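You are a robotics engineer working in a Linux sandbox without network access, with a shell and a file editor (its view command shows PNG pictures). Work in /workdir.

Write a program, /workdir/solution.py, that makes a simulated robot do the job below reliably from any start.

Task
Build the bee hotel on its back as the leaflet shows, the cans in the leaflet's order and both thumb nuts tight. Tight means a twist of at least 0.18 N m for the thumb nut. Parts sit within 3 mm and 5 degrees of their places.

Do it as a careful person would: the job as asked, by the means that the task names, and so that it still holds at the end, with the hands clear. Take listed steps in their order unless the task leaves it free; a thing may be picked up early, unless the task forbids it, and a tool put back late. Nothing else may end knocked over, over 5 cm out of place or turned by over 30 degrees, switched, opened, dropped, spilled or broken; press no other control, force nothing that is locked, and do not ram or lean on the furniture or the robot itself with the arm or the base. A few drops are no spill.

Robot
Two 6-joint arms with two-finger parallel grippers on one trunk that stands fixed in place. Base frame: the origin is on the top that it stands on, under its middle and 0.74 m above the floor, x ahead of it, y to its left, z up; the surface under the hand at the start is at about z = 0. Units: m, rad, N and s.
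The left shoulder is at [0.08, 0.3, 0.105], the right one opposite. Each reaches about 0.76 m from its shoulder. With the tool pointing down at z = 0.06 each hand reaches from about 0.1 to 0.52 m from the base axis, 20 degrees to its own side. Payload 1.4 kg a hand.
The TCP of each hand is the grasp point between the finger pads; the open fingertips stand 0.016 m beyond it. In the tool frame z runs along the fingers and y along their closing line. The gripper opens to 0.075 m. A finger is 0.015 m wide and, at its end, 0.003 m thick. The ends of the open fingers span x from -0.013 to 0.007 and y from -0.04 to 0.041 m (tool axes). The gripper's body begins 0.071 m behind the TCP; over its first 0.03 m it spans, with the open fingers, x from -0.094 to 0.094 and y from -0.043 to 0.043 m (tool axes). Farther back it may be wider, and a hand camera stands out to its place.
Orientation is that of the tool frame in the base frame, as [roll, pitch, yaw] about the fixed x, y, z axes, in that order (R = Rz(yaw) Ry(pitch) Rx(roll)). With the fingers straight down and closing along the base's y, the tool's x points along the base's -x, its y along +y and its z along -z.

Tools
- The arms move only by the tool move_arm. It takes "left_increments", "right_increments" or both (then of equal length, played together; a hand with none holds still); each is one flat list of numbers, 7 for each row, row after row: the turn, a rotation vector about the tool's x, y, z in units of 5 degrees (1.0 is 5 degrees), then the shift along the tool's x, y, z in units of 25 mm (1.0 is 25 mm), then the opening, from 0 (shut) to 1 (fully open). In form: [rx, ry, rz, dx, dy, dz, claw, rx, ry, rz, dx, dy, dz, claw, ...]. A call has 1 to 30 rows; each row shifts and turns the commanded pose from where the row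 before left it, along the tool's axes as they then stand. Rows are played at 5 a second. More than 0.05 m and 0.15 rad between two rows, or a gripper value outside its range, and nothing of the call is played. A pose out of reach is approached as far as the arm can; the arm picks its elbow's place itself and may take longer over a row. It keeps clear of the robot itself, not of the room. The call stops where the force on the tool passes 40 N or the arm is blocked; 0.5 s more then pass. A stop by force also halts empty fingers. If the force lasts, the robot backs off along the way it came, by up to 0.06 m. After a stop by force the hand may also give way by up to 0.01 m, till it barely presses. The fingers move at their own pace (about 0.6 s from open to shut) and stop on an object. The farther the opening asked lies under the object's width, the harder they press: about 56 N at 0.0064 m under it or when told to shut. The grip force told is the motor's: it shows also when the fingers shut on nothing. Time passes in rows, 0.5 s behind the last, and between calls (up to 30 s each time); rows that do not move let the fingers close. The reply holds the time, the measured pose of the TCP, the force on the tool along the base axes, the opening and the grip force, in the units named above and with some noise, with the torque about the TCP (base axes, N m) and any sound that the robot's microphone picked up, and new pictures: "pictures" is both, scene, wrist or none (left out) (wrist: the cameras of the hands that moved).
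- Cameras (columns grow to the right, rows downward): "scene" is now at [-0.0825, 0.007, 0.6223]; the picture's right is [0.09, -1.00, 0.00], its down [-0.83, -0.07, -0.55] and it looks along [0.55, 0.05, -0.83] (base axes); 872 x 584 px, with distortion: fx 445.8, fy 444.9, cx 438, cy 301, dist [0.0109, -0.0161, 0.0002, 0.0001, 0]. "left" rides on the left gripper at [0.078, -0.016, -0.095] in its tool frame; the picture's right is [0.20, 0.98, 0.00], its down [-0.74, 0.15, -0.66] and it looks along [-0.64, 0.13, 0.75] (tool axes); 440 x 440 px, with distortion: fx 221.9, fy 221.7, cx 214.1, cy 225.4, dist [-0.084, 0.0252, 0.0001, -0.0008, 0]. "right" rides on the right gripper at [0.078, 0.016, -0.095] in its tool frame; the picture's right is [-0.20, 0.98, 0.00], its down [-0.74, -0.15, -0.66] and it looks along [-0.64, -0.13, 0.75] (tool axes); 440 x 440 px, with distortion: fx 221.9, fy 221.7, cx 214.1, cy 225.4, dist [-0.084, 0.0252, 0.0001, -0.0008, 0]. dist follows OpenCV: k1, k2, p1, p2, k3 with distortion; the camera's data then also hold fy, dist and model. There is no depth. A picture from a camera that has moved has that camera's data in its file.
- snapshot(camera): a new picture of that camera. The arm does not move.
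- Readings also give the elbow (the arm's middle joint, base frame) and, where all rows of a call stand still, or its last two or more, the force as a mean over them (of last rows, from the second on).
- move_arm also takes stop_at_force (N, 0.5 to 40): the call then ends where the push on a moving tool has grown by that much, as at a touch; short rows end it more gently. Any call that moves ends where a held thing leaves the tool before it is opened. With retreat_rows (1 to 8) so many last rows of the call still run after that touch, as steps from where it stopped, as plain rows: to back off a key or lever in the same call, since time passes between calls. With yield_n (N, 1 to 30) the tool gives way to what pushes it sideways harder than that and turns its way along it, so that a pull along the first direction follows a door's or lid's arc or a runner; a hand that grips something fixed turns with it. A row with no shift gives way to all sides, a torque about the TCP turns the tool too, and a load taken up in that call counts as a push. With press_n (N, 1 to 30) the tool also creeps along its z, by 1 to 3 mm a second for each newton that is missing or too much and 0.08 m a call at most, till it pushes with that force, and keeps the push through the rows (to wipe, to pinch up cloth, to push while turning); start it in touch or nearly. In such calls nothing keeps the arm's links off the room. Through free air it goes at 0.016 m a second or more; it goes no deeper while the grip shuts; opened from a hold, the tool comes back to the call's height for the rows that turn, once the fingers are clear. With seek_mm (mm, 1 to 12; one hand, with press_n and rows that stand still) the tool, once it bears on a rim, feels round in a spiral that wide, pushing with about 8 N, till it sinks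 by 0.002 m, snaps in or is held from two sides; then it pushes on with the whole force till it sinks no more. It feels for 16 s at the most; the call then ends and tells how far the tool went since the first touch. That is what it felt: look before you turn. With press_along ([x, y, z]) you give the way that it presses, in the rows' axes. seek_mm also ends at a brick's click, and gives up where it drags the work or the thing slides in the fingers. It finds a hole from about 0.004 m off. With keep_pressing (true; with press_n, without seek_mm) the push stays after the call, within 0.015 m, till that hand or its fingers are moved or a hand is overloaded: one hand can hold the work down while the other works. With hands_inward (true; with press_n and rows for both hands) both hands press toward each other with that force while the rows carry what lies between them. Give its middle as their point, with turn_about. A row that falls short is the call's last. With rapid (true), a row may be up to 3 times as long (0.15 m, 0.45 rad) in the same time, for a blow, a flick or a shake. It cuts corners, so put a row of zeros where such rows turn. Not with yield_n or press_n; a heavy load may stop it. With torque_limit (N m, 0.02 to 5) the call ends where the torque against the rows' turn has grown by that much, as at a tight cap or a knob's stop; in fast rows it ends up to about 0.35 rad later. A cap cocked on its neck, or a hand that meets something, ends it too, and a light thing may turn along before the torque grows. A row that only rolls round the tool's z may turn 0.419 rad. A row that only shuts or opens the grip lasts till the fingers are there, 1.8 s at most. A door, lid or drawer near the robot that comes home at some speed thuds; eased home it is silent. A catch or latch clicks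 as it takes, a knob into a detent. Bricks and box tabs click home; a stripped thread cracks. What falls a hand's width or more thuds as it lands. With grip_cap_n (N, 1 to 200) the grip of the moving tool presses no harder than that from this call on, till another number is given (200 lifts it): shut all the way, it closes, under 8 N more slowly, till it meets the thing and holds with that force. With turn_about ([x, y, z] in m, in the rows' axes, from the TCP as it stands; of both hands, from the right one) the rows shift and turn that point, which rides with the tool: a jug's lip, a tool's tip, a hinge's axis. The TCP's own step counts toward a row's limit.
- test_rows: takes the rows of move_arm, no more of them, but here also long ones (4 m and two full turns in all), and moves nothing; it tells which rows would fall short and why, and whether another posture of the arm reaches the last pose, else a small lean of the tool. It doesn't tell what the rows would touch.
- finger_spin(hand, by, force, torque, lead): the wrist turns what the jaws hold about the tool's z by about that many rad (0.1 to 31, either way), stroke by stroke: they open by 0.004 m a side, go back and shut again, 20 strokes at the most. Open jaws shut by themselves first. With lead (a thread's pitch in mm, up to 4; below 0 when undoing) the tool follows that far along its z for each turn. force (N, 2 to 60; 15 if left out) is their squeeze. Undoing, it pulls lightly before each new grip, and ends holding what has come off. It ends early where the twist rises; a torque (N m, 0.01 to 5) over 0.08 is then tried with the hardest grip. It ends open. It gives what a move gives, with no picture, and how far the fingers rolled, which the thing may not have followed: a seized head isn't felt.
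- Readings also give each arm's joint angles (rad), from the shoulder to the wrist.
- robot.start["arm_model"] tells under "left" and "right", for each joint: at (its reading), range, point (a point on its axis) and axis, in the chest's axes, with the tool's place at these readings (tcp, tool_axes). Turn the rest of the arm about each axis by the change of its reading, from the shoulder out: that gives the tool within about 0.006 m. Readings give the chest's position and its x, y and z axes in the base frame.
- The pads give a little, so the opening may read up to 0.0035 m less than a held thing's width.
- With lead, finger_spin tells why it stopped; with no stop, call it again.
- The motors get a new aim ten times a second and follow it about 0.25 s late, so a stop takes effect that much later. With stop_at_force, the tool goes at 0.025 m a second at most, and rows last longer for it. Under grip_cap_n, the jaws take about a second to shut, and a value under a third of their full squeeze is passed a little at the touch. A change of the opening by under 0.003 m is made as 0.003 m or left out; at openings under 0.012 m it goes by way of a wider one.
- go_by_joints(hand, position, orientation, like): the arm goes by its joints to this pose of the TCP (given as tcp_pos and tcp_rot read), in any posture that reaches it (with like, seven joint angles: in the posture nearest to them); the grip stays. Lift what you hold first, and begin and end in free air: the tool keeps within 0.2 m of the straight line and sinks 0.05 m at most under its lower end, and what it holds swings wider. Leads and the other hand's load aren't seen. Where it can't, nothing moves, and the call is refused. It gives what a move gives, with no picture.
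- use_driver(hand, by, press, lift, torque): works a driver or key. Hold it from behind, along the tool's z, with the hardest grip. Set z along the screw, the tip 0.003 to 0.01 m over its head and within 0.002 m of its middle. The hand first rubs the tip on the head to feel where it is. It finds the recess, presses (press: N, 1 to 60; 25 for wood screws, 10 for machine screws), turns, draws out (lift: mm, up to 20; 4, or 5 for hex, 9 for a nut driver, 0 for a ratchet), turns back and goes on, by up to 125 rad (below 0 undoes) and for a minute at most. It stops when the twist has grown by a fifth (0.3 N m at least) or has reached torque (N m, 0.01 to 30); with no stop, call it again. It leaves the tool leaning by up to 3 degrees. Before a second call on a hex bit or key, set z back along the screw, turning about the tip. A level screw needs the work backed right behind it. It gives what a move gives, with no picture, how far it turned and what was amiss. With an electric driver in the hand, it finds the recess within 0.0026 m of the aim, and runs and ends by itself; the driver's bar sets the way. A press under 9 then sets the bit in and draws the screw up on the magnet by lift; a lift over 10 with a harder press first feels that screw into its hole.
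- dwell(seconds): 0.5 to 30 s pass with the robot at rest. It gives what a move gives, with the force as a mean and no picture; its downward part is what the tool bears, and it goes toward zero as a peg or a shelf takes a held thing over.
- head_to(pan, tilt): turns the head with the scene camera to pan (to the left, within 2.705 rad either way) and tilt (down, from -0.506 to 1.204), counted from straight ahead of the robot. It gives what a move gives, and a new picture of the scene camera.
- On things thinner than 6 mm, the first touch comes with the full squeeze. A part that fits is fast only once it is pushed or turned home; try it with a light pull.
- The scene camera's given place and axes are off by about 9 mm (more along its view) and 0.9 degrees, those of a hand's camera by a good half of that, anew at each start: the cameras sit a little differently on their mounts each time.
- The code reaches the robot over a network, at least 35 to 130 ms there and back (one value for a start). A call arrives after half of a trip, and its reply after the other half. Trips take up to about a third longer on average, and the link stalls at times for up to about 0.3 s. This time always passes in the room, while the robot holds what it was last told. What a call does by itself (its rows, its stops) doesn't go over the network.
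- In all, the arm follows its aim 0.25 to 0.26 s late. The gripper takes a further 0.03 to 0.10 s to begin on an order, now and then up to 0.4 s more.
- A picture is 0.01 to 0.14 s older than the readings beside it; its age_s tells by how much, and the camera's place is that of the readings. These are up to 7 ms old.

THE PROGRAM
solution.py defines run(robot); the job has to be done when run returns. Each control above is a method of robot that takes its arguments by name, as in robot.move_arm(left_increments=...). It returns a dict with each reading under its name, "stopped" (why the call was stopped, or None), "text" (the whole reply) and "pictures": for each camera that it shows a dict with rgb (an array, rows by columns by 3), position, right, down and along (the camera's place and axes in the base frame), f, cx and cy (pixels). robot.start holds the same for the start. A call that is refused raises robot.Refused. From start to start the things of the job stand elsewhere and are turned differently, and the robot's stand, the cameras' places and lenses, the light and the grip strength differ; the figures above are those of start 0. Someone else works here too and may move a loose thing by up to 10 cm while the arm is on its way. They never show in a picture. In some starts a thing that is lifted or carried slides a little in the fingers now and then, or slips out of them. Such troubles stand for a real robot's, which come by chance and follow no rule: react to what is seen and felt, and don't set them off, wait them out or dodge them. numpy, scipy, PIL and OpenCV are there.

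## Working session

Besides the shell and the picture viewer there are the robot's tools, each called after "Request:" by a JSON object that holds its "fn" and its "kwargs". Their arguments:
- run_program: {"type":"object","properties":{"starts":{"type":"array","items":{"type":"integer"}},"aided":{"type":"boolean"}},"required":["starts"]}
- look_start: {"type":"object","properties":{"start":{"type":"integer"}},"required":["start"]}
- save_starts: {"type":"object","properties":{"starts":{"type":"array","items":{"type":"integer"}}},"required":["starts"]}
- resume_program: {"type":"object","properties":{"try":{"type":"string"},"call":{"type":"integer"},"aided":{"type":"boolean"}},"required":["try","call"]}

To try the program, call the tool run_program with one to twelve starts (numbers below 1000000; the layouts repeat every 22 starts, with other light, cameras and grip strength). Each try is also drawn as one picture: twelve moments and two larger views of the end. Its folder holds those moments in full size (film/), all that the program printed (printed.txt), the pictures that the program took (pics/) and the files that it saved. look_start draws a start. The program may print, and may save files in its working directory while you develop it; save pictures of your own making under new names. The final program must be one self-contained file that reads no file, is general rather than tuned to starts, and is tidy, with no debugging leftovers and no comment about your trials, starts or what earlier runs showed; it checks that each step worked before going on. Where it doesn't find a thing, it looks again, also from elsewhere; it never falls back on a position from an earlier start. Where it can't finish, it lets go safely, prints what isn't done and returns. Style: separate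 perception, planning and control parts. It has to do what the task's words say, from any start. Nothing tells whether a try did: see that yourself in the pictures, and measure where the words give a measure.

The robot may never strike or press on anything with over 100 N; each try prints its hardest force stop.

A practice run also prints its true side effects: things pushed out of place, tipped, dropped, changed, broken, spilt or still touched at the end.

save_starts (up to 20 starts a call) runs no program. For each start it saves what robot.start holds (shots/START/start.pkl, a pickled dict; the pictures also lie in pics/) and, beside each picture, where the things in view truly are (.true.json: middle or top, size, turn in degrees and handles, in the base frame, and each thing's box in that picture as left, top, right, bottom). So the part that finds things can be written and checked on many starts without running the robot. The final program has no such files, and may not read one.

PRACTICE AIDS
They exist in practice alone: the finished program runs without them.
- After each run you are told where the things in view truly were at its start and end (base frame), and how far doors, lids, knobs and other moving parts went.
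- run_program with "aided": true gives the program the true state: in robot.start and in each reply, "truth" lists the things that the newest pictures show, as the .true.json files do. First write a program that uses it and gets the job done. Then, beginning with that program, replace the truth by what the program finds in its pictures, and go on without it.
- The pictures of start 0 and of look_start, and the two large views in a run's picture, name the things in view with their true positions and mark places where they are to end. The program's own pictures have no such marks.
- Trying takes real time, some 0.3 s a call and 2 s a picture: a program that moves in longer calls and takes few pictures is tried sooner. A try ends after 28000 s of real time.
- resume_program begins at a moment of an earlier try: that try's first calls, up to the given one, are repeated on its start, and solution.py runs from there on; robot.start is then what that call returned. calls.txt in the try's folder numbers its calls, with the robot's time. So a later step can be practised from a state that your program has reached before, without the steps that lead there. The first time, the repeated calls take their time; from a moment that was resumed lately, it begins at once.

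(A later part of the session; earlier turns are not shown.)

Request:
{"fn": "run_program", "kwargs": {"starts": [13,14,15,16,17,21,34,26,33,22,23,24]}}

```text
start 13: the program ran to its end; ended at 1467 s after 1061 calls; force stops 0; side effects: none; picture: runs/029_start13/film.png
truly, at the start (base frame, m): bee hotel frame middle [0.381, -0.013, 0.039], turned -92.0 degrees; divider board middle [0.431, 0.205, 0.031], turned -76.0 degrees; divider board middle [0.481, 0.217, 0.031], turned -76.0 degrees; cane block middle [0.322, 0.198, 0.031], turned -93.0 degrees; bamboo cane middle [0.271, -0.178, 0.042], turned -97.0 degrees; bamboo cane middle [0.312, -0.184, 0.042], turned -97.0 degrees; bamboo cane middle [0.265, -0.222, 0.042], turned -97.0 degrees; bamboo cane middle [0.307, -0.227, 0.042], turned -97.0 degrees; bamboo cane middle [0.26, -0.266, 0.042], turned -97.0 degrees; bamboo cane middle [0.302, -0.271, 0.042], turned -97.0 degrees; bamboo cane middle [0.255, -0.31, 0.042], turned -97.0 degrees; bamboo cane middle [0.296, -0.315, 0.042], turned -97.0 degrees; nesting can middle [0.127, 0.208, 0.036], turned -143.0 degrees; nesting can middle [0.194, 0.324, 0.036], turned 142.0 degrees; nesting can middle [0.166, 0.11, 0.036], turned 18.0 degrees; drilled log middle [0.15, -0.424, 0.027], turned 88.0 degrees
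truly, at the end (base frame, m): bee hotel frame middle [0.381, -0.014, 0.039], turned -93.0 degrees; divider board middle [0.393, -0.013, 0.033], turned -92.0 degrees; divider board middle [0.327, -0.011, 0.033], turned -93.0 degrees; cane block middle [0.36, -0.012, 0.041], turned -92.0 degrees; bamboo cane middle [0.345, -0.033, 0.068], turned -107.0 degrees; bamboo cane middle [0.374, 0.008, 0.068], turned -77.0 degrees; bamboo cane middle [0.35, 0.051, 0.068], turned -93.0 degrees; bamboo cane middle [0.372, -0.034, 0.068], turned -47.0 degrees; bamboo cane middle [0.347, 0.009, 0.068], turned -77.0 degrees; bamboo cane middle [0.375, 0.05, 0.068], turned -62.0 degrees; bamboo cane middle [0.344, -0.075, 0.068], turned -78.0 degrees; bamboo cane middle [0.37, -0.076, 0.068], turned -47.0 degrees; nesting can middle [0.297, 0.046, 0.046], turned 79.0 degrees; nesting can middle [0.295, -0.009, 0.046], turned 35.0 degrees; nesting can middle [0.291, -0.067, 0.046], turned 0.0 degrees; drilled log middle [0.427, -0.015, 0.053], turned 100.0 degrees
Trying again: the roof has moved.
The bee hotel is built, and both thumb nuts are tight.
calls 1061 clock 1466.9 real 1840 cpu 85

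start 14: the program ran to its end; ended at 1132 s after 826 calls; force stops 0; side effects: none; picture: runs/029_start14/film.png
truly, at the start (base frame, m): bee hotel frame middle [0.38, 0.404, 0.039], turned -95.0 degrees; divider board middle [0.385, 0.627, 0.031], turned -95.0 degrees; divider board middle [0.437, 0.622, 0.031], turned -95.0 degrees; cane block middle [0.171, 0.603, 0.031], turned -66.0 degrees; bamboo cane middle [0.265, 0.218, 0.042], turned -69.0 degrees; bamboo cane middle [0.305, 0.233, 0.042], turned -69.0 degrees; bamboo cane middle [0.281, 0.177, 0.042], turned -69.0 degrees; bamboo cane middle [0.32, 0.192, 0.042], turned -69.0 degrees; bamboo cane middle [0.297, 0.136, 0.042], turned -69.0 degrees; bamboo cane middle [0.336, 0.151, 0.042], turned -69.0 degrees; bamboo cane middle [0.312, 0.095, 0.042], turned -69.0 degrees; bamboo cane middle [0.351, 0.11, 0.042], turned -69.0 degrees; nesting can middle [0.41, 0.818, 0.036], turned 25.0 degrees; nesting can middle [0.286, 0.614, 0.036], turned -105.0 degrees; drilled log middle [0.174, 0.132, 0.027], turned 59.0 degrees; drilled cork middle [0.101, 0.061, 0.023], turned -53.0 degrees
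truly, at the end (base frame, m): bee hotel frame middle [0.382, 0.404, 0.039], turned -95.0 degrees; divider board middle [0.393, 0.403, 0.033], turned -95.0 degrees; divider board middle [0.327, 0.409, 0.033], turned -95.0 degrees; cane block middle [0.359, 0.406, 0.041], turned -95.0 degrees; bamboo cane middle [0.374, 0.425, 0.068], turned -20.0 degrees; bamboo cane middle [0.367, 0.342, 0.068], turned -50.0 degrees; bamboo cane middle [0.34, 0.345, 0.068], turned -35.0 degrees; bamboo cane middle [0.378, 0.467, 0.068], turned -20.0 degrees; bamboo cane middle [0.347, 0.428, 0.068], turned -19.0 degrees; bamboo cane middle [0.37, 0.384, 0.068], turned -35.0 degrees; bamboo cane middle [0.351, 0.469, 0.068], turned -7.0 degrees; bamboo cane middle [0.343, 0.385, 0.068], turned -20.0 degrees; nesting can middle [0.299, 0.467, 0.046], turned 2.0 degrees; nesting can middle [0.296, 0.411, 0.046], turned -8.0 degrees; nesting can middle [0.292, 0.356, 0.046], turned -49.0 degrees; drilled log middle [0.428, 0.401, 0.053], turned 130.0 degrees
The bee hotel is built, and both thumb nuts are tight.
calls 826 clock 1132.1 real 1518 cpu 56

start 15: the program ran to its end; ended at 1130 s after 857 calls; force stops 0; side effects: none; picture: runs/029_start15/film.png
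truly, at the start (base frame, m): bee hotel frame middle [0.379, 0.211, 0.039], turned -96.0 degrees; divider board middle [0.446, 0.451, 0.031], turned -89.0 degrees; divider board middle [0.498, 0.452, 0.031], turned -89.0 degrees; cane block middle [0.322, 0.45, 0.031], turned -54.0 degrees; bamboo cane middle [0.266, 0.039, 0.042], turned -87.0 degrees; bamboo cane middle [0.308, 0.041, 0.042], turned -87.0 degrees; bamboo cane middle [0.268, -0.005, 0.042], turned -87.0 degrees; bamboo cane middle [0.31, -0.003, 0.042], turned -87.0 degrees; bamboo cane middle [0.271, -0.049, 0.042], turned -87.0 degrees; bamboo cane middle [0.313, -0.047, 0.042], turned -87.0 degrees; bamboo cane middle [0.274, -0.093, 0.042], turned -87.0 degrees; bamboo cane middle [0.316, -0.091, 0.042], turned -87.0 degrees; nesting can middle [0.148, 0.197, 0.036], turned 122.0 degrees; nesting can middle [0.328, 0.64, 0.036], turned -157.0 degrees; nesting can middle [0.077, 0.478, 0.036], turned -83.0 degrees; drilled log middle [0.229, -0.213, 0.027], turned -156.0 degrees
truly, at the end (base frame, m): bee hotel frame middle [0.379, 0.211, 0.039], turned -97.0 degrees; divider board middle [0.39, 0.21, 0.033], turned 83.0 degrees; divider board middle [0.324, 0.217, 0.033], turned -97.0 degrees; cane block middle [0.357, 0.214, 0.041], turned -97.0 degrees; bamboo cane middle [0.345, 0.236, 0.068], turned -38.0 degrees; bamboo cane middle [0.35, 0.278, 0.068], turned -52.0 degrees; bamboo cane middle [0.363, 0.15, 0.068], turned -98.0 degrees; bamboo cane middle [0.377, 0.275, 0.068], turned -37.0 degrees; bamboo cane middle [0.372, 0.233, 0.068], turned -37.0 degrees; bamboo cane middle [0.336, 0.154, 0.068], turned -67.0 degrees; bamboo cane middle [0.368, 0.191, 0.068], turned -53.0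 degrees; bamboo cane middle [0.341, 0.196, 0.068], turned -51.0 degrees; nesting can middle [0.3, 0.276, 0.046], turned -78.0 degrees; nesting can middle [0.292, 0.222, 0.046], turned 93.0 degrees; nesting can middle [0.286, 0.167, 0.046], turned 61.0 degrees; drilled log middle [0.424, 0.205, 0.053], turned -102.0 degrees
The bee hotel is built, and both thumb nuts are tight.
calls 857 clock 1130.3 real 1513 cpu 58

start 16: the program ran to its end; ended at 1270 s after 868 calls; force stops 0; side effects: none; picture: runs/029_start16/film.png
truly, at the start (base frame, m): bee hotel frame middle [0.375, 0.16, 0.039], turned -90.0 degrees; divider board middle [0.442, 0.43, 0.031], turned -88.0 degrees; divider board middle [0.494, 0.432, 0.031], turned -88.0 degrees; cane block middle [0.312, 0.351, 0.031], turned -26.0 degrees; bamboo cane middle [0.304, 0.018, 0.042], turned -99.0 degrees; bamboo cane middle [0.346, 0.011, 0.042], turned -99.0 degrees; bamboo cane middle [0.297, -0.026, 0.042], turned -99.0 degrees; bamboo cane middle [0.339, -0.032, 0.042], turned -99.0 degrees; bamboo cane middle [0.291, -0.069, 0.042], turned -99.0 degrees; bamboo cane middle [0.332, -0.076, 0.042], turned -99.0 degrees; bamboo cane middle [0.284, -0.112, 0.042], turned -99.0 degrees; bamboo cane middle [0.325, -0.119, 0.042], turned -99.0 degrees; nesting can middle [0.159, 0.212, 0.036], turned 86.0 degrees; nesting can middle [0.211, 0.529, 0.036], turned 147.0 degrees; drilled log middle [0.137, 0.116, 0.027], turned 178.0 degrees; drilled cork middle [0.275, -0.27, 0.023], turned 174.0 degrees
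truly, at the end (base frame, m): bee hotel frame middle [0.375, 0.16, 0.039], turned -90.0 degrees; divider board middle [0.32, 0.16, 0.033], turned 90.0 degrees; cane block middle [0.353, 0.16, 0.041], turned -90.0 degrees; bamboo cane middle [0.339, 0.181, 0.068], turned -60.0 degrees; bamboo cane middle [0.366, 0.223, 0.068], turned -75.0 degrees; bamboo cane middle [0.34, 0.223, 0.068], turned -60.0 degrees; bamboo cane middle [0.366, 0.181, 0.068], turned -60.0 degrees; bamboo cane middle [0.366, 0.139, 0.068], turned -75.0 degrees; bamboo cane middle [0.366, 0.098, 0.068], turned -45.0 degrees; bamboo cane middle [0.339, 0.097, 0.068], turned -45.0 degrees; bamboo cane middle [0.339, 0.139, 0.068], turned -75.0 degrees; nesting can middle [0.187, 0.157, 0.026], turned -94.0 degrees; nesting can middle [0.155, 0.362, 0.036], turned -11.0 degrees; nesting can middle [0.211, 0.529, 0.036], turned 147.0 degrees; drilled log middle [0.137, 0.116, 0.027], turned 178.0 degrees; drilled cork middle [0.275, -0.27, 0.023], turned 174.0 degrees
Trying again: the blue can has slipped out.
Trying again: no blue can is to be found.
Trying again: no blue can is to be found.
Trying again: no blue can is to be found.
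Trying again: no blue can is to be found.
Trying again: no blue can is to be found.
Trying again: no blue can is to be found.
Stopping: no blue can is to be found.
Not done: 1 x blue can to place, 1 x yellow can to place, 1 x red can to place, 2 x cork to place, 1 x log to place, 1 x roof to place, 2 x thumb nut to place, 2 x thumb nut to tighten.
calls 868 clock 1270.0 real 1330 cpu 173

start 17: the program ran to its end; ended at 1350 s after 1043 calls; force stops 0; side effects: none; picture: runs/029_start17/film.png
truly, at the start (base frame, m): bee hotel frame middle [0.386, 0.108, 0.039], turned -89.0 degrees; divider board middle [0.446, 0.361, 0.031], turned -91.0 degrees; divider board middle [0.498, 0.36, 0.031], turned -91.0 degrees; cane block middle [0.369, 0.327, 0.031], turned -98.0 degrees; bamboo cane middle [0.259, -0.059, 0.042], turned -90.0 degrees; bamboo cane middle [0.301, -0.059, 0.042], turned -90.0 degrees; bamboo cane middle [0.259, -0.103, 0.042], turned -90.0 degrees; bamboo cane middle [0.301, -0.103, 0.042], turned -90.0 degrees; bamboo cane middle [0.259, -0.147, 0.042], turned -90.0 degrees; bamboo cane middle [0.301, -0.147, 0.042], turned -90.0 degrees; bamboo cane middle [0.259, -0.191, 0.042], turned -90.0 degrees; bamboo cane middle [0.301, -0.191, 0.042], turned -90.0 degrees; nesting can middle [0.163, 0.172, 0.036], turned -144.0 degrees; nesting can middle [0.192, 0.299, 0.036], turned -15.0 degrees; nesting can middle [0.375, 0.497, 0.036], turned -129.0 degrees; drilled log middle [0.372, -0.093, 0.027], turned -96.0 degrees
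truly, at the end (base frame, m): bee hotel frame middle [0.386, 0.109, 0.039], turned -89.0 degrees; divider board middle [0.397, 0.109, 0.033], turned 91.0 degrees; divider board middle [0.331, 0.108, 0.033], turned 91.0 degrees; cane block middle [0.363, 0.109, 0.041], turned -89.0 degrees; bamboo cane middle [0.375, 0.173, 0.068], turned -59.0 degrees; bamboo cane middle [0.349, 0.088, 0.068], turned -44.0 degrees; bamboo cane middle [0.377, 0.088, 0.068], turned -29.0 degrees; bamboo cane middle [0.348, 0.172, 0.068], turned -59.0 degrees; bamboo cane middle [0.349, 0.13, 0.068], turned -59.0 degrees; bamboo cane middle [0.377, 0.13, 0.068], turned -59.0 degrees; bamboo cane middle [0.377, 0.046, 0.068], turned -74.0 degrees; bamboo cane middle [0.35, 0.045, 0.068], turned -89.0 degrees; nesting can middle [0.298, 0.164, 0.046], turned 112.0 degrees; nesting can middle [0.299, 0.108, 0.046], turned -179.0 degrees; nesting can middle [0.301, 0.053, 0.046], turned 67.0 degrees; drilled log middle [0.431, 0.11, 0.053], turned -50.0 degrees
Trying again: the roof has slipped out.
Trying again: the thumb nut has moved.
The bee hotel is built, and both thumb nuts are tight.
calls 1043 clock 1350.4 real 1752 cpu 82

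start 21: the program ran to its end; ended at 1487 s after 983 calls; force stops 0; side effects: none; picture: runs/029_start21/film.png
truly, at the start (base frame, m): bee hotel frame middle [0.378, -0.104, 0.039], turned -95.0 degrees; divider board middle [0.442, 0.124, 0.031], turned -90.0 degrees; divider board middle [0.494, 0.124, 0.031], turned -90.0 degrees; cane block middle [0.353, 0.139, 0.031], turned -97.0 degrees; bamboo cane middle [0.286, -0.326, 0.042], turned -78.0 degrees; bamboo cane middle [0.327, -0.317, 0.042], turned -78.0 degrees; bamboo cane middle [0.295, -0.369, 0.042], turned -78.0 degrees; bamboo cane middle [0.337, -0.36, 0.042], turned -78.0 degrees; bamboo cane middle [0.305, -0.412, 0.042], turned -78.0 degrees; bamboo cane middle [0.346, -0.403, 0.042], turned -78.0 degrees; bamboo cane middle [0.314, -0.455, 0.042], turned -78.0 degrees; bamboo cane middle [0.355, -0.446, 0.042], turned -78.0 degrees; nesting can middle [0.202, 0.1, 0.036], turned -164.0 degrees; nesting can middle [0.264, 0.259, 0.036], turned -7.0 degrees; nesting can middle [0.453, 0.332, 0.036], turned -65.0 degrees; drilled log middle [0.138, -0.476, 0.027], turned -133.0 degrees
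truly, at the end (base frame, m): bee hotel frame middle [0.378, -0.104, 0.039], turned -95.0 degrees; divider board middle [0.324, -0.099, 0.033], turned -95.0 degrees; cane block middle [0.358, -0.102, 0.041], turned -95.0 degrees; bamboo cane middle [0.369, -0.124, 0.068], turned -50.0 degrees; bamboo cane middle [0.377, -0.039, 0.068], turned -35.0 degrees; bamboo cane middle [0.373, -0.082, 0.068], turned -20.0 degrees; bamboo cane middle [0.365, -0.166, 0.068], turned -35.0 degrees; bamboo cane middle [0.342, -0.122, 0.068], turned -50.0 degrees; bamboo cane middle [0.35, -0.037, 0.068], turned -33.0 degrees; bamboo cane middle [0.346, -0.079, 0.068], turned -35.0 degrees; bamboo cane middle [0.338, -0.164, 0.068], turned -35.0 degrees; nesting can middle [0.298, -0.042, 0.046], turned 176.0 degrees; nesting can middle [0.378, 0.077, 0.026], turned 47.0 degrees; nesting can middle [0.453, 0.332, 0.036], turned -65.0 degrees; drilled log middle [0.138, -0.476, 0.027], turned -133.0 degrees; drilled cork middle [0.147, -0.024, 0.023], turned 127.0 degrees
Trying again: the yellow can has slipped out.
Trying again: no yellow can is to be found.
Trying again: no yellow can is to be found.
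Trying again: no yellow can is to be found.
Trying again: no yellow can is to be found.
Trying again: no yellow can is to be found.
Trying again: no yellow can is to be found.
Stopping: no yellow can is to be found.
Not done: 1 x yellow can to place, 1 x red can to place, 2 x cork to place, 1 x log to place, 1 x roof to place, 2 x thumb nut to place, 2 x thumb nut to tighten.
calls 983 clock 1487.1 real 1574 cpu 194

start 34: the program ran to its end; ended at 1252 s after 909 calls; force stops 0; side effects: none; picture: runs/029_start34/film.png
truly, at the start (base frame, m): bee hotel frame middle [0.349, 0.09, 0.039], turned -90.0 degrees; divider board middle [0.423, 0.355, 0.031], turned -95.0 degrees; divider board middle [0.474, 0.35, 0.031], turned -95.0 degrees; cane block middle [0.335, 0.336, 0.031], turned -84.0 degrees; bamboo cane middle [0.258, -0.059, 0.042], turned -87.0 degrees; bamboo cane middle [0.3, -0.057, 0.042], turned -87.0 degrees; bamboo cane middle [0.261, -0.103, 0.042], turned -87.0 degrees; bamboo cane middle [0.303, -0.101, 0.042], turned -87.0 degrees; bamboo cane middle [0.263, -0.147, 0.042], turned -87.0 degrees; bamboo cane middle [0.305, -0.145, 0.042], turned -87.0 degrees; bamboo cane middle [0.265, -0.191, 0.042], turned -87.0 degrees; bamboo cane middle [0.307, -0.189, 0.042], turned -87.0 degrees; nesting can middle [0.132, 0.046, 0.036], turned -75.0 degrees; nesting can middle [0.361, 0.482, 0.036], turned -21.0 degrees; nesting can middle [0.133, 0.203, 0.036], turned 13.0 degrees; drilled log middle [0.187, -0.14, 0.027], turned 22.0 degrees
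truly, at the end (base frame, m): bee hotel frame middle [0.348, 0.09, 0.039], turned -90.0 degrees; divider board middle [0.294, 0.09, 0.033], turned 90.0 degrees; divider board middle [0.359, 0.091, 0.033], turned -90.0 degrees; cane block middle [0.326, 0.091, 0.041], turned 90.0 degrees; bamboo cane middle [0.312, 0.111, 0.068], turned -31.0 degrees; bamboo cane middle [0.34, 0.07, 0.068], turned -61.0 degrees; bamboo cane middle [0.34, 0.112, 0.068], turned -45.0 degrees; bamboo cane middle [0.312, 0.154, 0.068], turned -59.0 degrees; bamboo cane middle [0.339, 0.154, 0.068], turned -43.0 degrees; bamboo cane middle [0.312, 0.028, 0.068], turned -95.0 degrees; bamboo cane middle [0.339, 0.027, 0.068], turned -75.0 degrees; bamboo cane middle [0.312, 0.069, 0.068], turned -15.0 degrees; nesting can middle [0.261, 0.148, 0.046], turned -151.0 degrees; nesting can middle [0.26, 0.092, 0.046], turned -140.0 degrees; nesting can middle [0.262, 0.036, 0.046], turned -92.0 degrees; drilled log middle [0.394, 0.09, 0.053], turned 112.0 degrees
The bee hotel is built, and both thumb nuts are tight.
calls 909 clock 1251.5 real 1681 cpu 63

start 26: the program ran to its end; ended at 1355 s after 1023 calls; force stops 0; side effects: none; picture: runs/029_start26/film.png
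truly, at the start (base frame, m): bee hotel frame middle [0.382, 0.124, 0.039], turned -89.0 degrees; divider board middle [0.425, 0.386, 0.031], turned -90.0 degrees; divider board middle [0.477, 0.386, 0.031], turned -90.0 degrees; cane block middle [0.351, 0.374, 0.031], turned -86.0 degrees; bamboo cane middle [0.322, -0.041, 0.042], turned -102.0 degrees; bamboo cane middle [0.363, -0.049, 0.042], turned -102.0 degrees; bamboo cane middle [0.313, -0.084, 0.042], turned -102.0 degrees; bamboo cane middle [0.354, -0.092, 0.042], turned -102.0 degrees; bamboo cane middle [0.304, -0.127, 0.042], turned -102.0 degrees; bamboo cane middle [0.345, -0.136, 0.042], turned -102.0 degrees; bamboo cane middle [0.295, -0.17, 0.042], turned -102.0 degrees; bamboo cane middle [0.336, -0.179, 0.042], turned -102.0 degrees; nesting can middle [0.111, 0.145, 0.036], turned -134.0 degrees; nesting can middle [0.185, 0.242, 0.036], turned -129.0 degrees; nesting can middle [0.169, 0.397, 0.036], turned -172.0 degrees; drilled log middle [0.281, -0.36, 0.027], turned 10.0 degrees
truly, at the end (base frame, m): bee hotel frame middle [0.381, 0.126, 0.039], turned -88.0 degrees; divider board middle [0.326, 0.124, 0.033], turned -89.0 degrees; divider board middle [0.392, 0.126, 0.033], turned -89.0 degrees; cane block middle [0.359, 0.126, 0.041], turned -89.0 degrees; bamboo cane middle [0.371, 0.147, 0.068], turned -74.0 degrees; bamboo cane middle [0.343, 0.189, 0.068], turned -74.0 degrees; bamboo cane middle [0.371, 0.188, 0.068], turned -59.0 degrees; bamboo cane middle [0.345, 0.104, 0.068], turned -43.0 degrees; bamboo cane middle [0.372, 0.105, 0.068], turned -74.0 degrees; bamboo cane middle [0.344, 0.147, 0.068], turned -73.0 degrees; bamboo cane middle [0.373, 0.063, 0.068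], turned -89.0 degrees; bamboo cane middle [0.347, 0.063, 0.068], turned -74.0 degrees; nesting can middle [0.292, 0.18, 0.046], turned 152.0 degrees; nesting can middle [0.294, 0.123, 0.046], turned 173.0 degrees; nesting can middle [0.296, 0.069, 0.046], turned 70.0 degrees; drilled log middle [0.427, 0.127, 0.053], turned 147.0 degrees
Trying again: the thumb nut has moved.
Trying again: the thumb nut has moved.
The bee hotel is built, and both thumb nuts are tight.
calls 1023 clock 1355.1 real 1791 cpu 84

start 33: the program ran to its end; ended at 1326 s after 1041 calls; force stops 0; side effects: none; picture: runs/029_start33/film.png
truly, at the start (base frame, m): bee hotel frame middle [0.316, 0.143, 0.039], turned -93.0 degrees; divider board middle [0.427, 0.415, 0.031], turned -99.0 degrees; divider board middle [0.478, 0.407, 0.031], turned -99.0 degrees; cane block middle [0.309, 0.437, 0.031], turned 99.0 degrees; bamboo cane middle [0.203, -0.019, 0.042], turned -116.0 degrees; bamboo cane middle [0.241, -0.037, 0.042], turned -116.0 degrees; bamboo cane middle [0.184, -0.059, 0.042], turned -116.0 degrees; bamboo cane middle [0.221, -0.077, 0.042], turned -116.0 degrees; bamboo cane middle [0.164, -0.098, 0.042], turned -116.0 degrees; bamboo cane middle [0.202, -0.116, 0.042], turned -116.0 degrees; bamboo cane middle [0.145, -0.138, 0.042], turned -116.0 degrees; bamboo cane middle [0.183, -0.156, 0.042], turned -116.0 degrees; nesting can middle [0.237, 0.297, 0.036], turned 14.0 degrees; nesting can middle [0.151, 0.388, 0.036], turned 110.0 degrees; nesting can middle [0.059, 0.442, 0.036], turned 5.0 degrees; drilled log middle [0.313, -0.011, 0.027], turned 170.0 degrees
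truly, at the end (base frame, m): bee hotel frame middle [0.318, 0.144, 0.039], turned -94.0 degrees; divider board middle [0.264, 0.148, 0.033], turned 86.0 degrees; divider board middle [0.329, 0.144, 0.033], turned 86.0 degrees; cane block middle [0.296, 0.146, 0.041], turned -94.0 degrees; bamboo cane middle [0.305, 0.082, 0.068], turned -79.0 degrees; bamboo cane middle [0.278, 0.084, 0.068], turned -137.0 degrees; bamboo cane middle [0.283, 0.168, 0.068], turned -79.0 degrees; bamboo cane middle [0.31, 0.166, 0.068], turned -79.0 degrees; bamboo cane middle [0.281, 0.126, 0.068], turned -64.0 degrees; bamboo cane middle [0.286, 0.21, 0.068], turned -64.0 degrees; bamboo cane middle [0.307, 0.124, 0.068], turned -63.0 degrees; bamboo cane middle [0.313, 0.208, 0.068], turned -65.0 degrees; nesting can middle [0.235, 0.207, 0.046], turned -126.0 degrees; nesting can middle [0.232, 0.151, 0.046], turned -88.0 degrees; nesting can middle [0.228, 0.095, 0.046], turned 122.0 degrees; drilled log middle [0.365, 0.141, 0.053], turned -178.0 degrees
Trying again: the thumb nut does not go in.
Trying again: the thumb nut does not go in.
The bee hotel is built, and both thumb nuts are tight.
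calls 1041 clock 1325.8 real 1807 cpu 69

start 22: the program ran to its end; ended at 1319 s after 964 calls; force stops 0; side effects: none; picture: runs/029_start22/film.png
truly, at the start (base frame, m): bee hotel frame middle [0.332, 0.076, 0.039], turned -87.0 degrees; divider board middle [0.389, 0.34, 0.031], turned -90.0 degrees; divider board middle [0.441, 0.341, 0.031], turned -90.0 degrees; cane block middle [0.31, 0.295, 0.031], turned -90.0 degrees; bamboo cane middle [0.191, -0.091, 0.042], turned -89.0 degrees; bamboo cane middle [0.233, -0.09, 0.042], turned -89.0 degrees; bamboo cane middle [0.192, -0.135, 0.042], turned -89.0 degrees; bamboo cane middle [0.234, -0.134, 0.042], turned -89.0 degrees; bamboo cane middle [0.193, -0.179, 0.042], turned -89.0 degrees; bamboo cane middle [0.235, -0.178, 0.042], turned -89.0 degrees; bamboo cane middle [0.194, -0.223, 0.042], turned -89.0 degrees; bamboo cane middle [0.236, -0.222, 0.042], turned -89.0 degrees; nesting can middle [0.069, 0.152, 0.036], turned -130.0 degrees; nesting can middle [0.213, 0.244, 0.036], turned -119.0 degrees; nesting can middle [0.14, 0.389, 0.036], turned -132.0 degrees; drilled log middle [0.19, -0.369, 0.027], turned -117.0 degrees
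truly, at the end (base frame, m): bee hotel frame middle [0.332, 0.075, 0.039], turned -88.0 degrees; divider board middle [0.344, 0.075, 0.033], turned 92.0 degrees; divider board middle [0.278, 0.074, 0.033], turned -88.0 degrees; cane block middle [0.311, 0.074, 0.041], turned -88.0 degrees; bamboo cane middle [0.323, 0.096, 0.068], turned -42.0 degrees; bamboo cane middle [0.321, 0.138, 0.068], turned -58.0 degrees; bamboo cane middle [0.295, 0.137, 0.068], turned -42.0 degrees; bamboo cane middle [0.297, 0.052, 0.068], turned -73.0 degrees; bamboo cane middle [0.3, 0.01, 0.068], turned -118.0 degrees; bamboo cane middle [0.325, 0.054, 0.068], turned -88.0 degrees; bamboo cane middle [0.327, 0.012, 0.068], turned -27.0 degrees; bamboo cane middle [0.296, 0.095, 0.068], turned -43.0 degrees; nesting can middle [0.243, 0.128, 0.046], turned 157.0 degrees; nesting can middle [0.245, 0.073, 0.046], turned -178.0 degrees; nesting can middle [0.249, 0.018, 0.046], turned 65.0 degrees; drilled log middle [0.379, 0.079, 0.053], turned -144.0 degrees
The bee hotel is built, and both thumb nuts are tight.
calls 964 clock 1319.5 real 1657 cpu 79

start 23: the program ran to its end; ended at 1349 s after 1003 calls; force stops 0; side effects: none; picture: runs/029_start23/film.png
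truly, at the start (base frame, m): bee hotel frame middle [0.384, 0.003, 0.039], turned -90.0 degrees; divider board middle [0.439, 0.261, 0.031], turned -77.0 degrees; divider board middle [0.49, 0.272, 0.031], turned -77.0 degrees; cane block middle [0.337, 0.219, 0.031], turned 111.0 degrees; bamboo cane middle [0.303, -0.155, 0.042], turned -96.0 degrees; bamboo cane middle [0.345, -0.159, 0.042], turned -96.0 degrees; bamboo cane middle [0.299, -0.199, 0.042], turned -96.0 degrees; bamboo cane middle [0.34, -0.203, 0.042], turned -96.0 degrees; bamboo cane middle [0.294, -0.242, 0.042], turned -96.0 degrees; bamboo cane middle [0.336, -0.247, 0.042], turned -96.0 degrees; bamboo cane middle [0.29, -0.286, 0.042], turned -96.0 degrees; bamboo cane middle [0.332, -0.29, 0.042], turned -96.0 degrees; nesting can middle [0.167, 0.122, 0.036], turned -86.0 degrees; nesting can middle [0.27, 0.385, 0.036], turned 106.0 degrees; nesting can middle [0.076, 0.139, 0.036], turned -121.0 degrees; drilled log middle [0.307, -0.418, 0.027], turned -72.0 degrees
truly, at the end (base frame, m): bee hotel frame middle [0.384, 0.003, 0.039], turned -90.0 degrees; divider board middle [0.395, 0.003, 0.033], turned -90.0 degrees; divider board middle [0.329, 0.004, 0.033], turned -90.0 degrees; cane block middle [0.362, 0.003, 0.041], turned 90.0 degrees; bamboo cane middle [0.349, 0.067, 0.068], turned -75.0 degrees; bamboo cane middle [0.375, 0.066, 0.068], turned -76.0 degrees; bamboo cane middle [0.348, 0.024, 0.068], turned -91.0 degrees; bamboo cane middle [0.375, -0.017, 0.068], turned -45.0 degrees; bamboo cane middle [0.374, -0.06, 0.068], turned -60.0 degrees; bamboo cane middle [0.375, 0.024, 0.068], turned -60.0 degrees; bamboo cane middle [0.347, -0.017, 0.068], turned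 -60.0 degrees; bamboo cane middle [0.347, -0.06, 0.068], turned -60.0 degrees; nesting can middle [0.297, 0.061, 0.046], turned -177.0 degrees; nesting can middle [0.297, 0.005, 0.046], turned 31.0 degrees; nesting can middle [0.297, -0.051, 0.046], turned 178.0 degrees; drilled log middle [0.431, 0.003, 0.053], turned -27.0 degrees
Trying again: the cork has moved.
Trying again: the thumb nut has moved.
The bee hotel is built, and both thumb nuts are tight.
calls 1003 clock 1348.6 real 1732 cpu 75

start 24: the program ran to its end; ended at 1297 s after 951 calls; force stops 0; side effects: none; picture: runs/029_start24/film.png
truly, at the start (base frame, m): bee hotel frame middle [0.366, 0.11, 0.039], turned -94.0 degrees; divider board middle [0.436, 0.325, 0.031], turned -91.0 degrees; divider board middle [0.488, 0.324, 0.031], turned -91.0 degrees; cane block middle [0.368, 0.334, 0.031], turned -91.0 degrees; bamboo cane middle [0.323, -0.045, 0.042], turned -108.0 degrees; bamboo cane middle [0.363, -0.058, 0.042], turned -108.0 degrees; bamboo cane middle [0.31, -0.087, 0.042], turned -108.0 degrees; bamboo cane middle [0.35, -0.099, 0.042], turned -108.0 degrees; bamboo cane middle [0.296, -0.129, 0.042], turned -108.0 degrees; bamboo cane middle [0.336, -0.141, 0.042], turned -108.0 degrees; bamboo cane middle [0.283, -0.171, 0.042], turned -108.0 degrees; bamboo cane middle [0.323, -0.183, 0.042], turned -108.0 degrees; nesting can middle [0.241, 0.351, 0.036], turned -135.0 degrees; nesting can middle [0.372, 0.497, 0.036], turned 53.0 degrees; nesting can middle [0.214, 0.524, 0.036], turned 158.0 degrees; drilled log middle [0.389, -0.308, 0.027], turned 128.0 degrees
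truly, at the end (base frame, m): bee hotel frame middle [0.365, 0.111, 0.039], turned -94.0 degrees; divider board middle [0.311, 0.116, 0.033], turned 86.0 degrees; divider board middle [0.377, 0.111, 0.033], turned 86.0 degrees; cane block middle [0.343, 0.113, 0.041], turned 86.0 degrees; bamboo cane middle [0.334, 0.177, 0.068], turned -80.0 degrees; bamboo cane middle [0.358, 0.134, 0.068], turned -64.0 degrees; bamboo cane middle [0.331, 0.135, 0.068], turned -79.0 degrees; bamboo cane middle [0.355, 0.092, 0.068], turned -94.0 degrees; bamboo cane middle [0.361, 0.176, 0.068], turned -64.0 degrees; bamboo cane middle [0.352, 0.05, 0.068], turned -93.0 degrees; bamboo cane middle [0.326, 0.051, 0.068], turned -109.0 degrees; bamboo cane middle [0.328, 0.094, 0.068], turned -78.0 degrees; nesting can middle [0.284, 0.173, 0.046], turned 100.0 degrees; nesting can middle [0.279, 0.119, 0.046], turned -41.0 degrees; nesting can middle [0.275, 0.062, 0.046], turned 49.0 degrees; drilled log middle [0.411, 0.107, 0.053], turned -101.0 degrees
Trying again: the blue can has moved.
The bee hotel is built, and both thumb nuts are tight.
calls 951 clock 1296.9 real 1647 cpu 71
```

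```bash
cd /workdir; ls runs/029_start22 runs/029_start22/film; for r in 13 14 15 17 22 23 24 26 33 34; do echo == $r; python3 lg.py 029_start$r 0 9999 -s -q | grep -v sweep | cut -c1-330; done
```

```text
runs/029_start22:
all.py
calls.txt
cp
film
film.png
log.txt
ov
pics
printed.txt
record.pkl
solution.py

runs/029_start22/film:
00_0s.png
01_61s.png
02_109s.png
03_219s.png
04_353s.png
05_455s.png
06_538s.png
07_655s.png
08_790s.png
09_978s.png
10_1145s.png
11_1319s.png
== 13
survey ['blue', 'yellow', 'red'] [] 
155 cane right 1.94 B0.3/0.3 B-0.1/-0.1 B1.1/1.1 D0.5 TTT 
565 roof right 1.52 SETBACK the roof has moved 
571 roof right 4.96 relay D-0.7 T 
627 thumb nut right 2.48 on 0.19 0.23 pull -0.56 1.04 TTT 
661 thumb nut right 0.62 on 0.52 0.21 pull 0.52 0.14 TTT 
== 14
survey ['blue', 'yellow', 'red'] [] 
300 cane left 1.02 D0.1 TFT 
445 cork left 0.03 D1.0 TT[0.2 0.1 -0.0 -1.6 0.6 2.6] 
495 roof right 5.47 relay D0.1 T 
552 thumb nut left 0.11 on 0.06 0.89 pull 0.49 0.25 TTT 
578 thumb nut left 0.10 on -1.59 0.64 pull -0.43 0.60 TTT 
== 15
survey ['blue', 'yellow', 'red'] [] 
24 divider left 0.75 D2.6 TT[-0.3 -0.2 -0.2 -0.6 0.9 2.8] 
52 divider left 1.46 B-1.2/-0.1 D1.0 TT 
233 cane left 0.61 B-0.1/-0.1 B1.2/1.2 D1.5 TTT 
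270 cane left 1.00 B-1.0/-1.0 D0.8 TTT 
303 cane left 0.62 B2.3/2.3 D3.1 TTT[0.4 -0.4 -0.0 -1.1 0.8 4.3] 
335 cane left 0.87 D2.9 TTT[0.5 -0.3 0.0 -1.2 0.5 3.4] 
485 cork left 2.71 B-3.2/-3.2 D-2.0 TT 
578 thumb nut left 1.39 on 0.19 0.14 pull 0.10 0.43 TTT 
608 thumb nut left 0.10 on -1.05 0.44 pull 0.41 -0.17 TTT 
== 17
survey ['blue', 'yellow', 'red'] [] 
286 cane left 0.93 D-0.5 TFT 
430 cork right 2.99 B-1.6/-1.6 B-1.1/-1.1 B-2.2/-2.2 D-0.8 TT 
482 cork left 0.00 B-1.0/-1.0 B0.1/0.1 D1.8 TT 
549 roof right 3.35 STOP('stopped in row 1 (right hand): the held thing left the tool; the comm) SETBACK the roof has slipped out 
571 roof right 4.61 relay D0.7 T 
631 thumb nut right 5.41 SETBACK the thumb nut has moved 
640 thumb nut left 0.19 on 1.85 1.80 pull 2.84 7.03 B8.0/8.0 on 0.47 0.88 pull 1.34 -0.25 TTT 
677 thumb nut right 4.44 relay D0.0 T 
704 thumb nut left 1.32 on 3.68 0.76 B1.8/1.8 on 1.49 0.56 pull 0.83 0.96 TTT 
== 22
survey ['blue', 'yellow', 'red'] [] 
63 divider left 0.38 B0.0/0.7 D0.7 TT 
334 cane left 0.86 D0.7 TFT 
446 red can left 9.95 relay D-0.6 T 
556 log right 3.57 D-1.8 TT[1.2 0.7 0.1 -0.8 1.5 -2.5] 
613 thumb nut left 0.54 on -0.75 0.64 pull -0.52 0.44 TTT 
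643 thumb nut left 0.46 on 0.42 0.96 pull -0.18 0.65 TTT 
== 23
survey ['blue', 'yellow', 'red'] [] 
123 cane right 1.94 B0.1/0.1 D-0.3 TTT 
390 yellow can left 4.37 D0.6 TT[-0.0 0.9 0.1 -2.6 -0.3 -0.2] 
452 cork right 0.70 SETBACK the cork has moved 
542 roof right 4.65 relay D-0.3 T 
601 thumb nut right 1.32 SETBACK the thumb nut has moved 
608 thumb nut right 1.99 on -0.07 0.21 pull 0.03 0.24 TTT 
633 thumb nut left 1.32 on 0.25 0.39 pull -0.05 0.87 TTT 
== 24
survey ['blue', 'yellow', 'red'] [] 
145 cane right 1.98 B-0.7/-0.7 D-0.3 TTT 
235 cane left 1.33 B0.2/0.2 D1.8 TTT 
350 blue can left 2.87 SETBACK the blue can has moved 
495 log right 5.09 relay D-1.4 T 
583 thumb nut left 3.04 on 0.32 0.32 pull 0.20 1.04 TTT 
612 thumb nut right 2.76 on -0.16 0.13 pull 0.25 0.09 TTT 
== 26
survey ['blue', 'yellow', 'red'] [] 
27 divider left 1.08 B-3.6/-2.5 D0.8 TT[0.1 -0.6 -0.2 -0.4 0.0 2.7] 
489 log right 5.10 relay D-0.1 T 
541 roof right 4.69 relay D0.7 T 
600 thumb nut left 5.22 SETBACK the thumb nut has moved 
611 thumb nut right 5.48 SETBACK the thumb nut has moved 
621 thumb nut left 0.14 on 0.92 1.33 pull 1.94 8.59 B8.6/8.6 on -0.38 0.28 pull -0.38 0.54 TTT 
658 thumb nut right 3.90 relay D-0.8 T 
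680 thumb nut left 0.87 on -0.80 0.47 pull -0.83 1.40 TTT 
== 33
survey ['blue', 'yellow', 'red'] [] 
52 divider left 0.34 B-0.7/-0.4 D1.2 TT 
534 thumb nut left 4.09 on 1.15 0.19 pull 1.52 6.32 B5.9/5.9 on 2.08 1.67 pull 1.91 5.59 B5.6/5.6 on 1.27 1.52 pull 1.74 5.63 B5.5/5.5 on 2.14 2.05 pull 1.47 5.26 B4.8/4.8 on 1.07 0.93 pull 1.53 7.37 B7.0/7.0 on 1.33 0.48 pull 1.51 6.52 B6.1/6.1 on 1.90 1.02 pull 1.95 5.67 B5.7/5.7 on 1.63 0.32 pull 2.00 5.80 B5.9/5.9 on 0.96 1.
755 thumb nut right 2.77 on 0.17 0.95 pull 0.91 0.01 TTT 
785 thumb nut left 1.13 on 0.24 0.29 pull 0.40 0.34 TTT 
== 34
survey ['blue', 'yellow', 'red'] [] 
24 divider left 0.56 B-3.0/-1.5 D1.4 TT[-0.2 -0.3 -0.3 1.3 -1.9 3.4] 
294 cane left 0.93 D-0.2 TFT 
463 cork right 3.03 relay D0.4 T 
541 roof right 1.97 B-0.6/4.0 D-0.1 TT 
587 thumb nut right 1.96 on 3.56 3.84 B1.7/1.7 on 1.40 1.70 pull 0.87 1.34 TTT 
622 thumb nut left 0.99 on -1.23 0.32 pull -0.81 0.86 TTT 
```

```bash
cd /workdir; wc -l src/*; ls; ls runs | tail -20
```

```text
   146 src/a_geometry.py
   113 src/b_shape.py
   249 src/b_things.py
    80 src/c_linkage.py
   225 src/d_view.py
    79 src/e_search.py
   173 src/f_world.py
   324 src/g_scene.py
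   345 src/h_plan.py
   143 src/i_control.py
   358 src/j_skills.py
   168 src/k_job.py
  2403 total
__pycache__
an1.py
an10.py
an11.py
an12.py
an13.py
an14.py
an15.py
an16.py
an17.py
an18.py
an19.py
an2.py
an20.py
an21.py
an22.py
an23.py
an24.py
an25.py
an26.py
an27.py
an28.py
an29.py
an3.py
an30.py
an31.py
an32.py
an33.py
an34.py
an35.py
an36.py
an37.py
an38.py
an39.py
an4.py
an40.py
an41.py
an42.py
an43.py
an44.py
an45.py
an5.py
an6.py
an7.py
an8.py
an9.py
ba.py
build.py
crop.py
dev.py
devrun.py
ed.py
kin.py
lg.py
models_dev.py
mont.py
mv.py
off.py
offplan.py
ortho.py
pics
plot.py
replay.py
runs
shots
solution.py
src
start0
t1.py
t2.py
tmp
zoom.py
026_start18
026_start19
026_start20
026_start21
026_start4
026_start5
027_start21
028_start17
029_start13
029_start14
029_start15
029_start16
029_start17
029_start21
029_start22
029_start23
029_start24
029_start26
029_start33
029_start34
```

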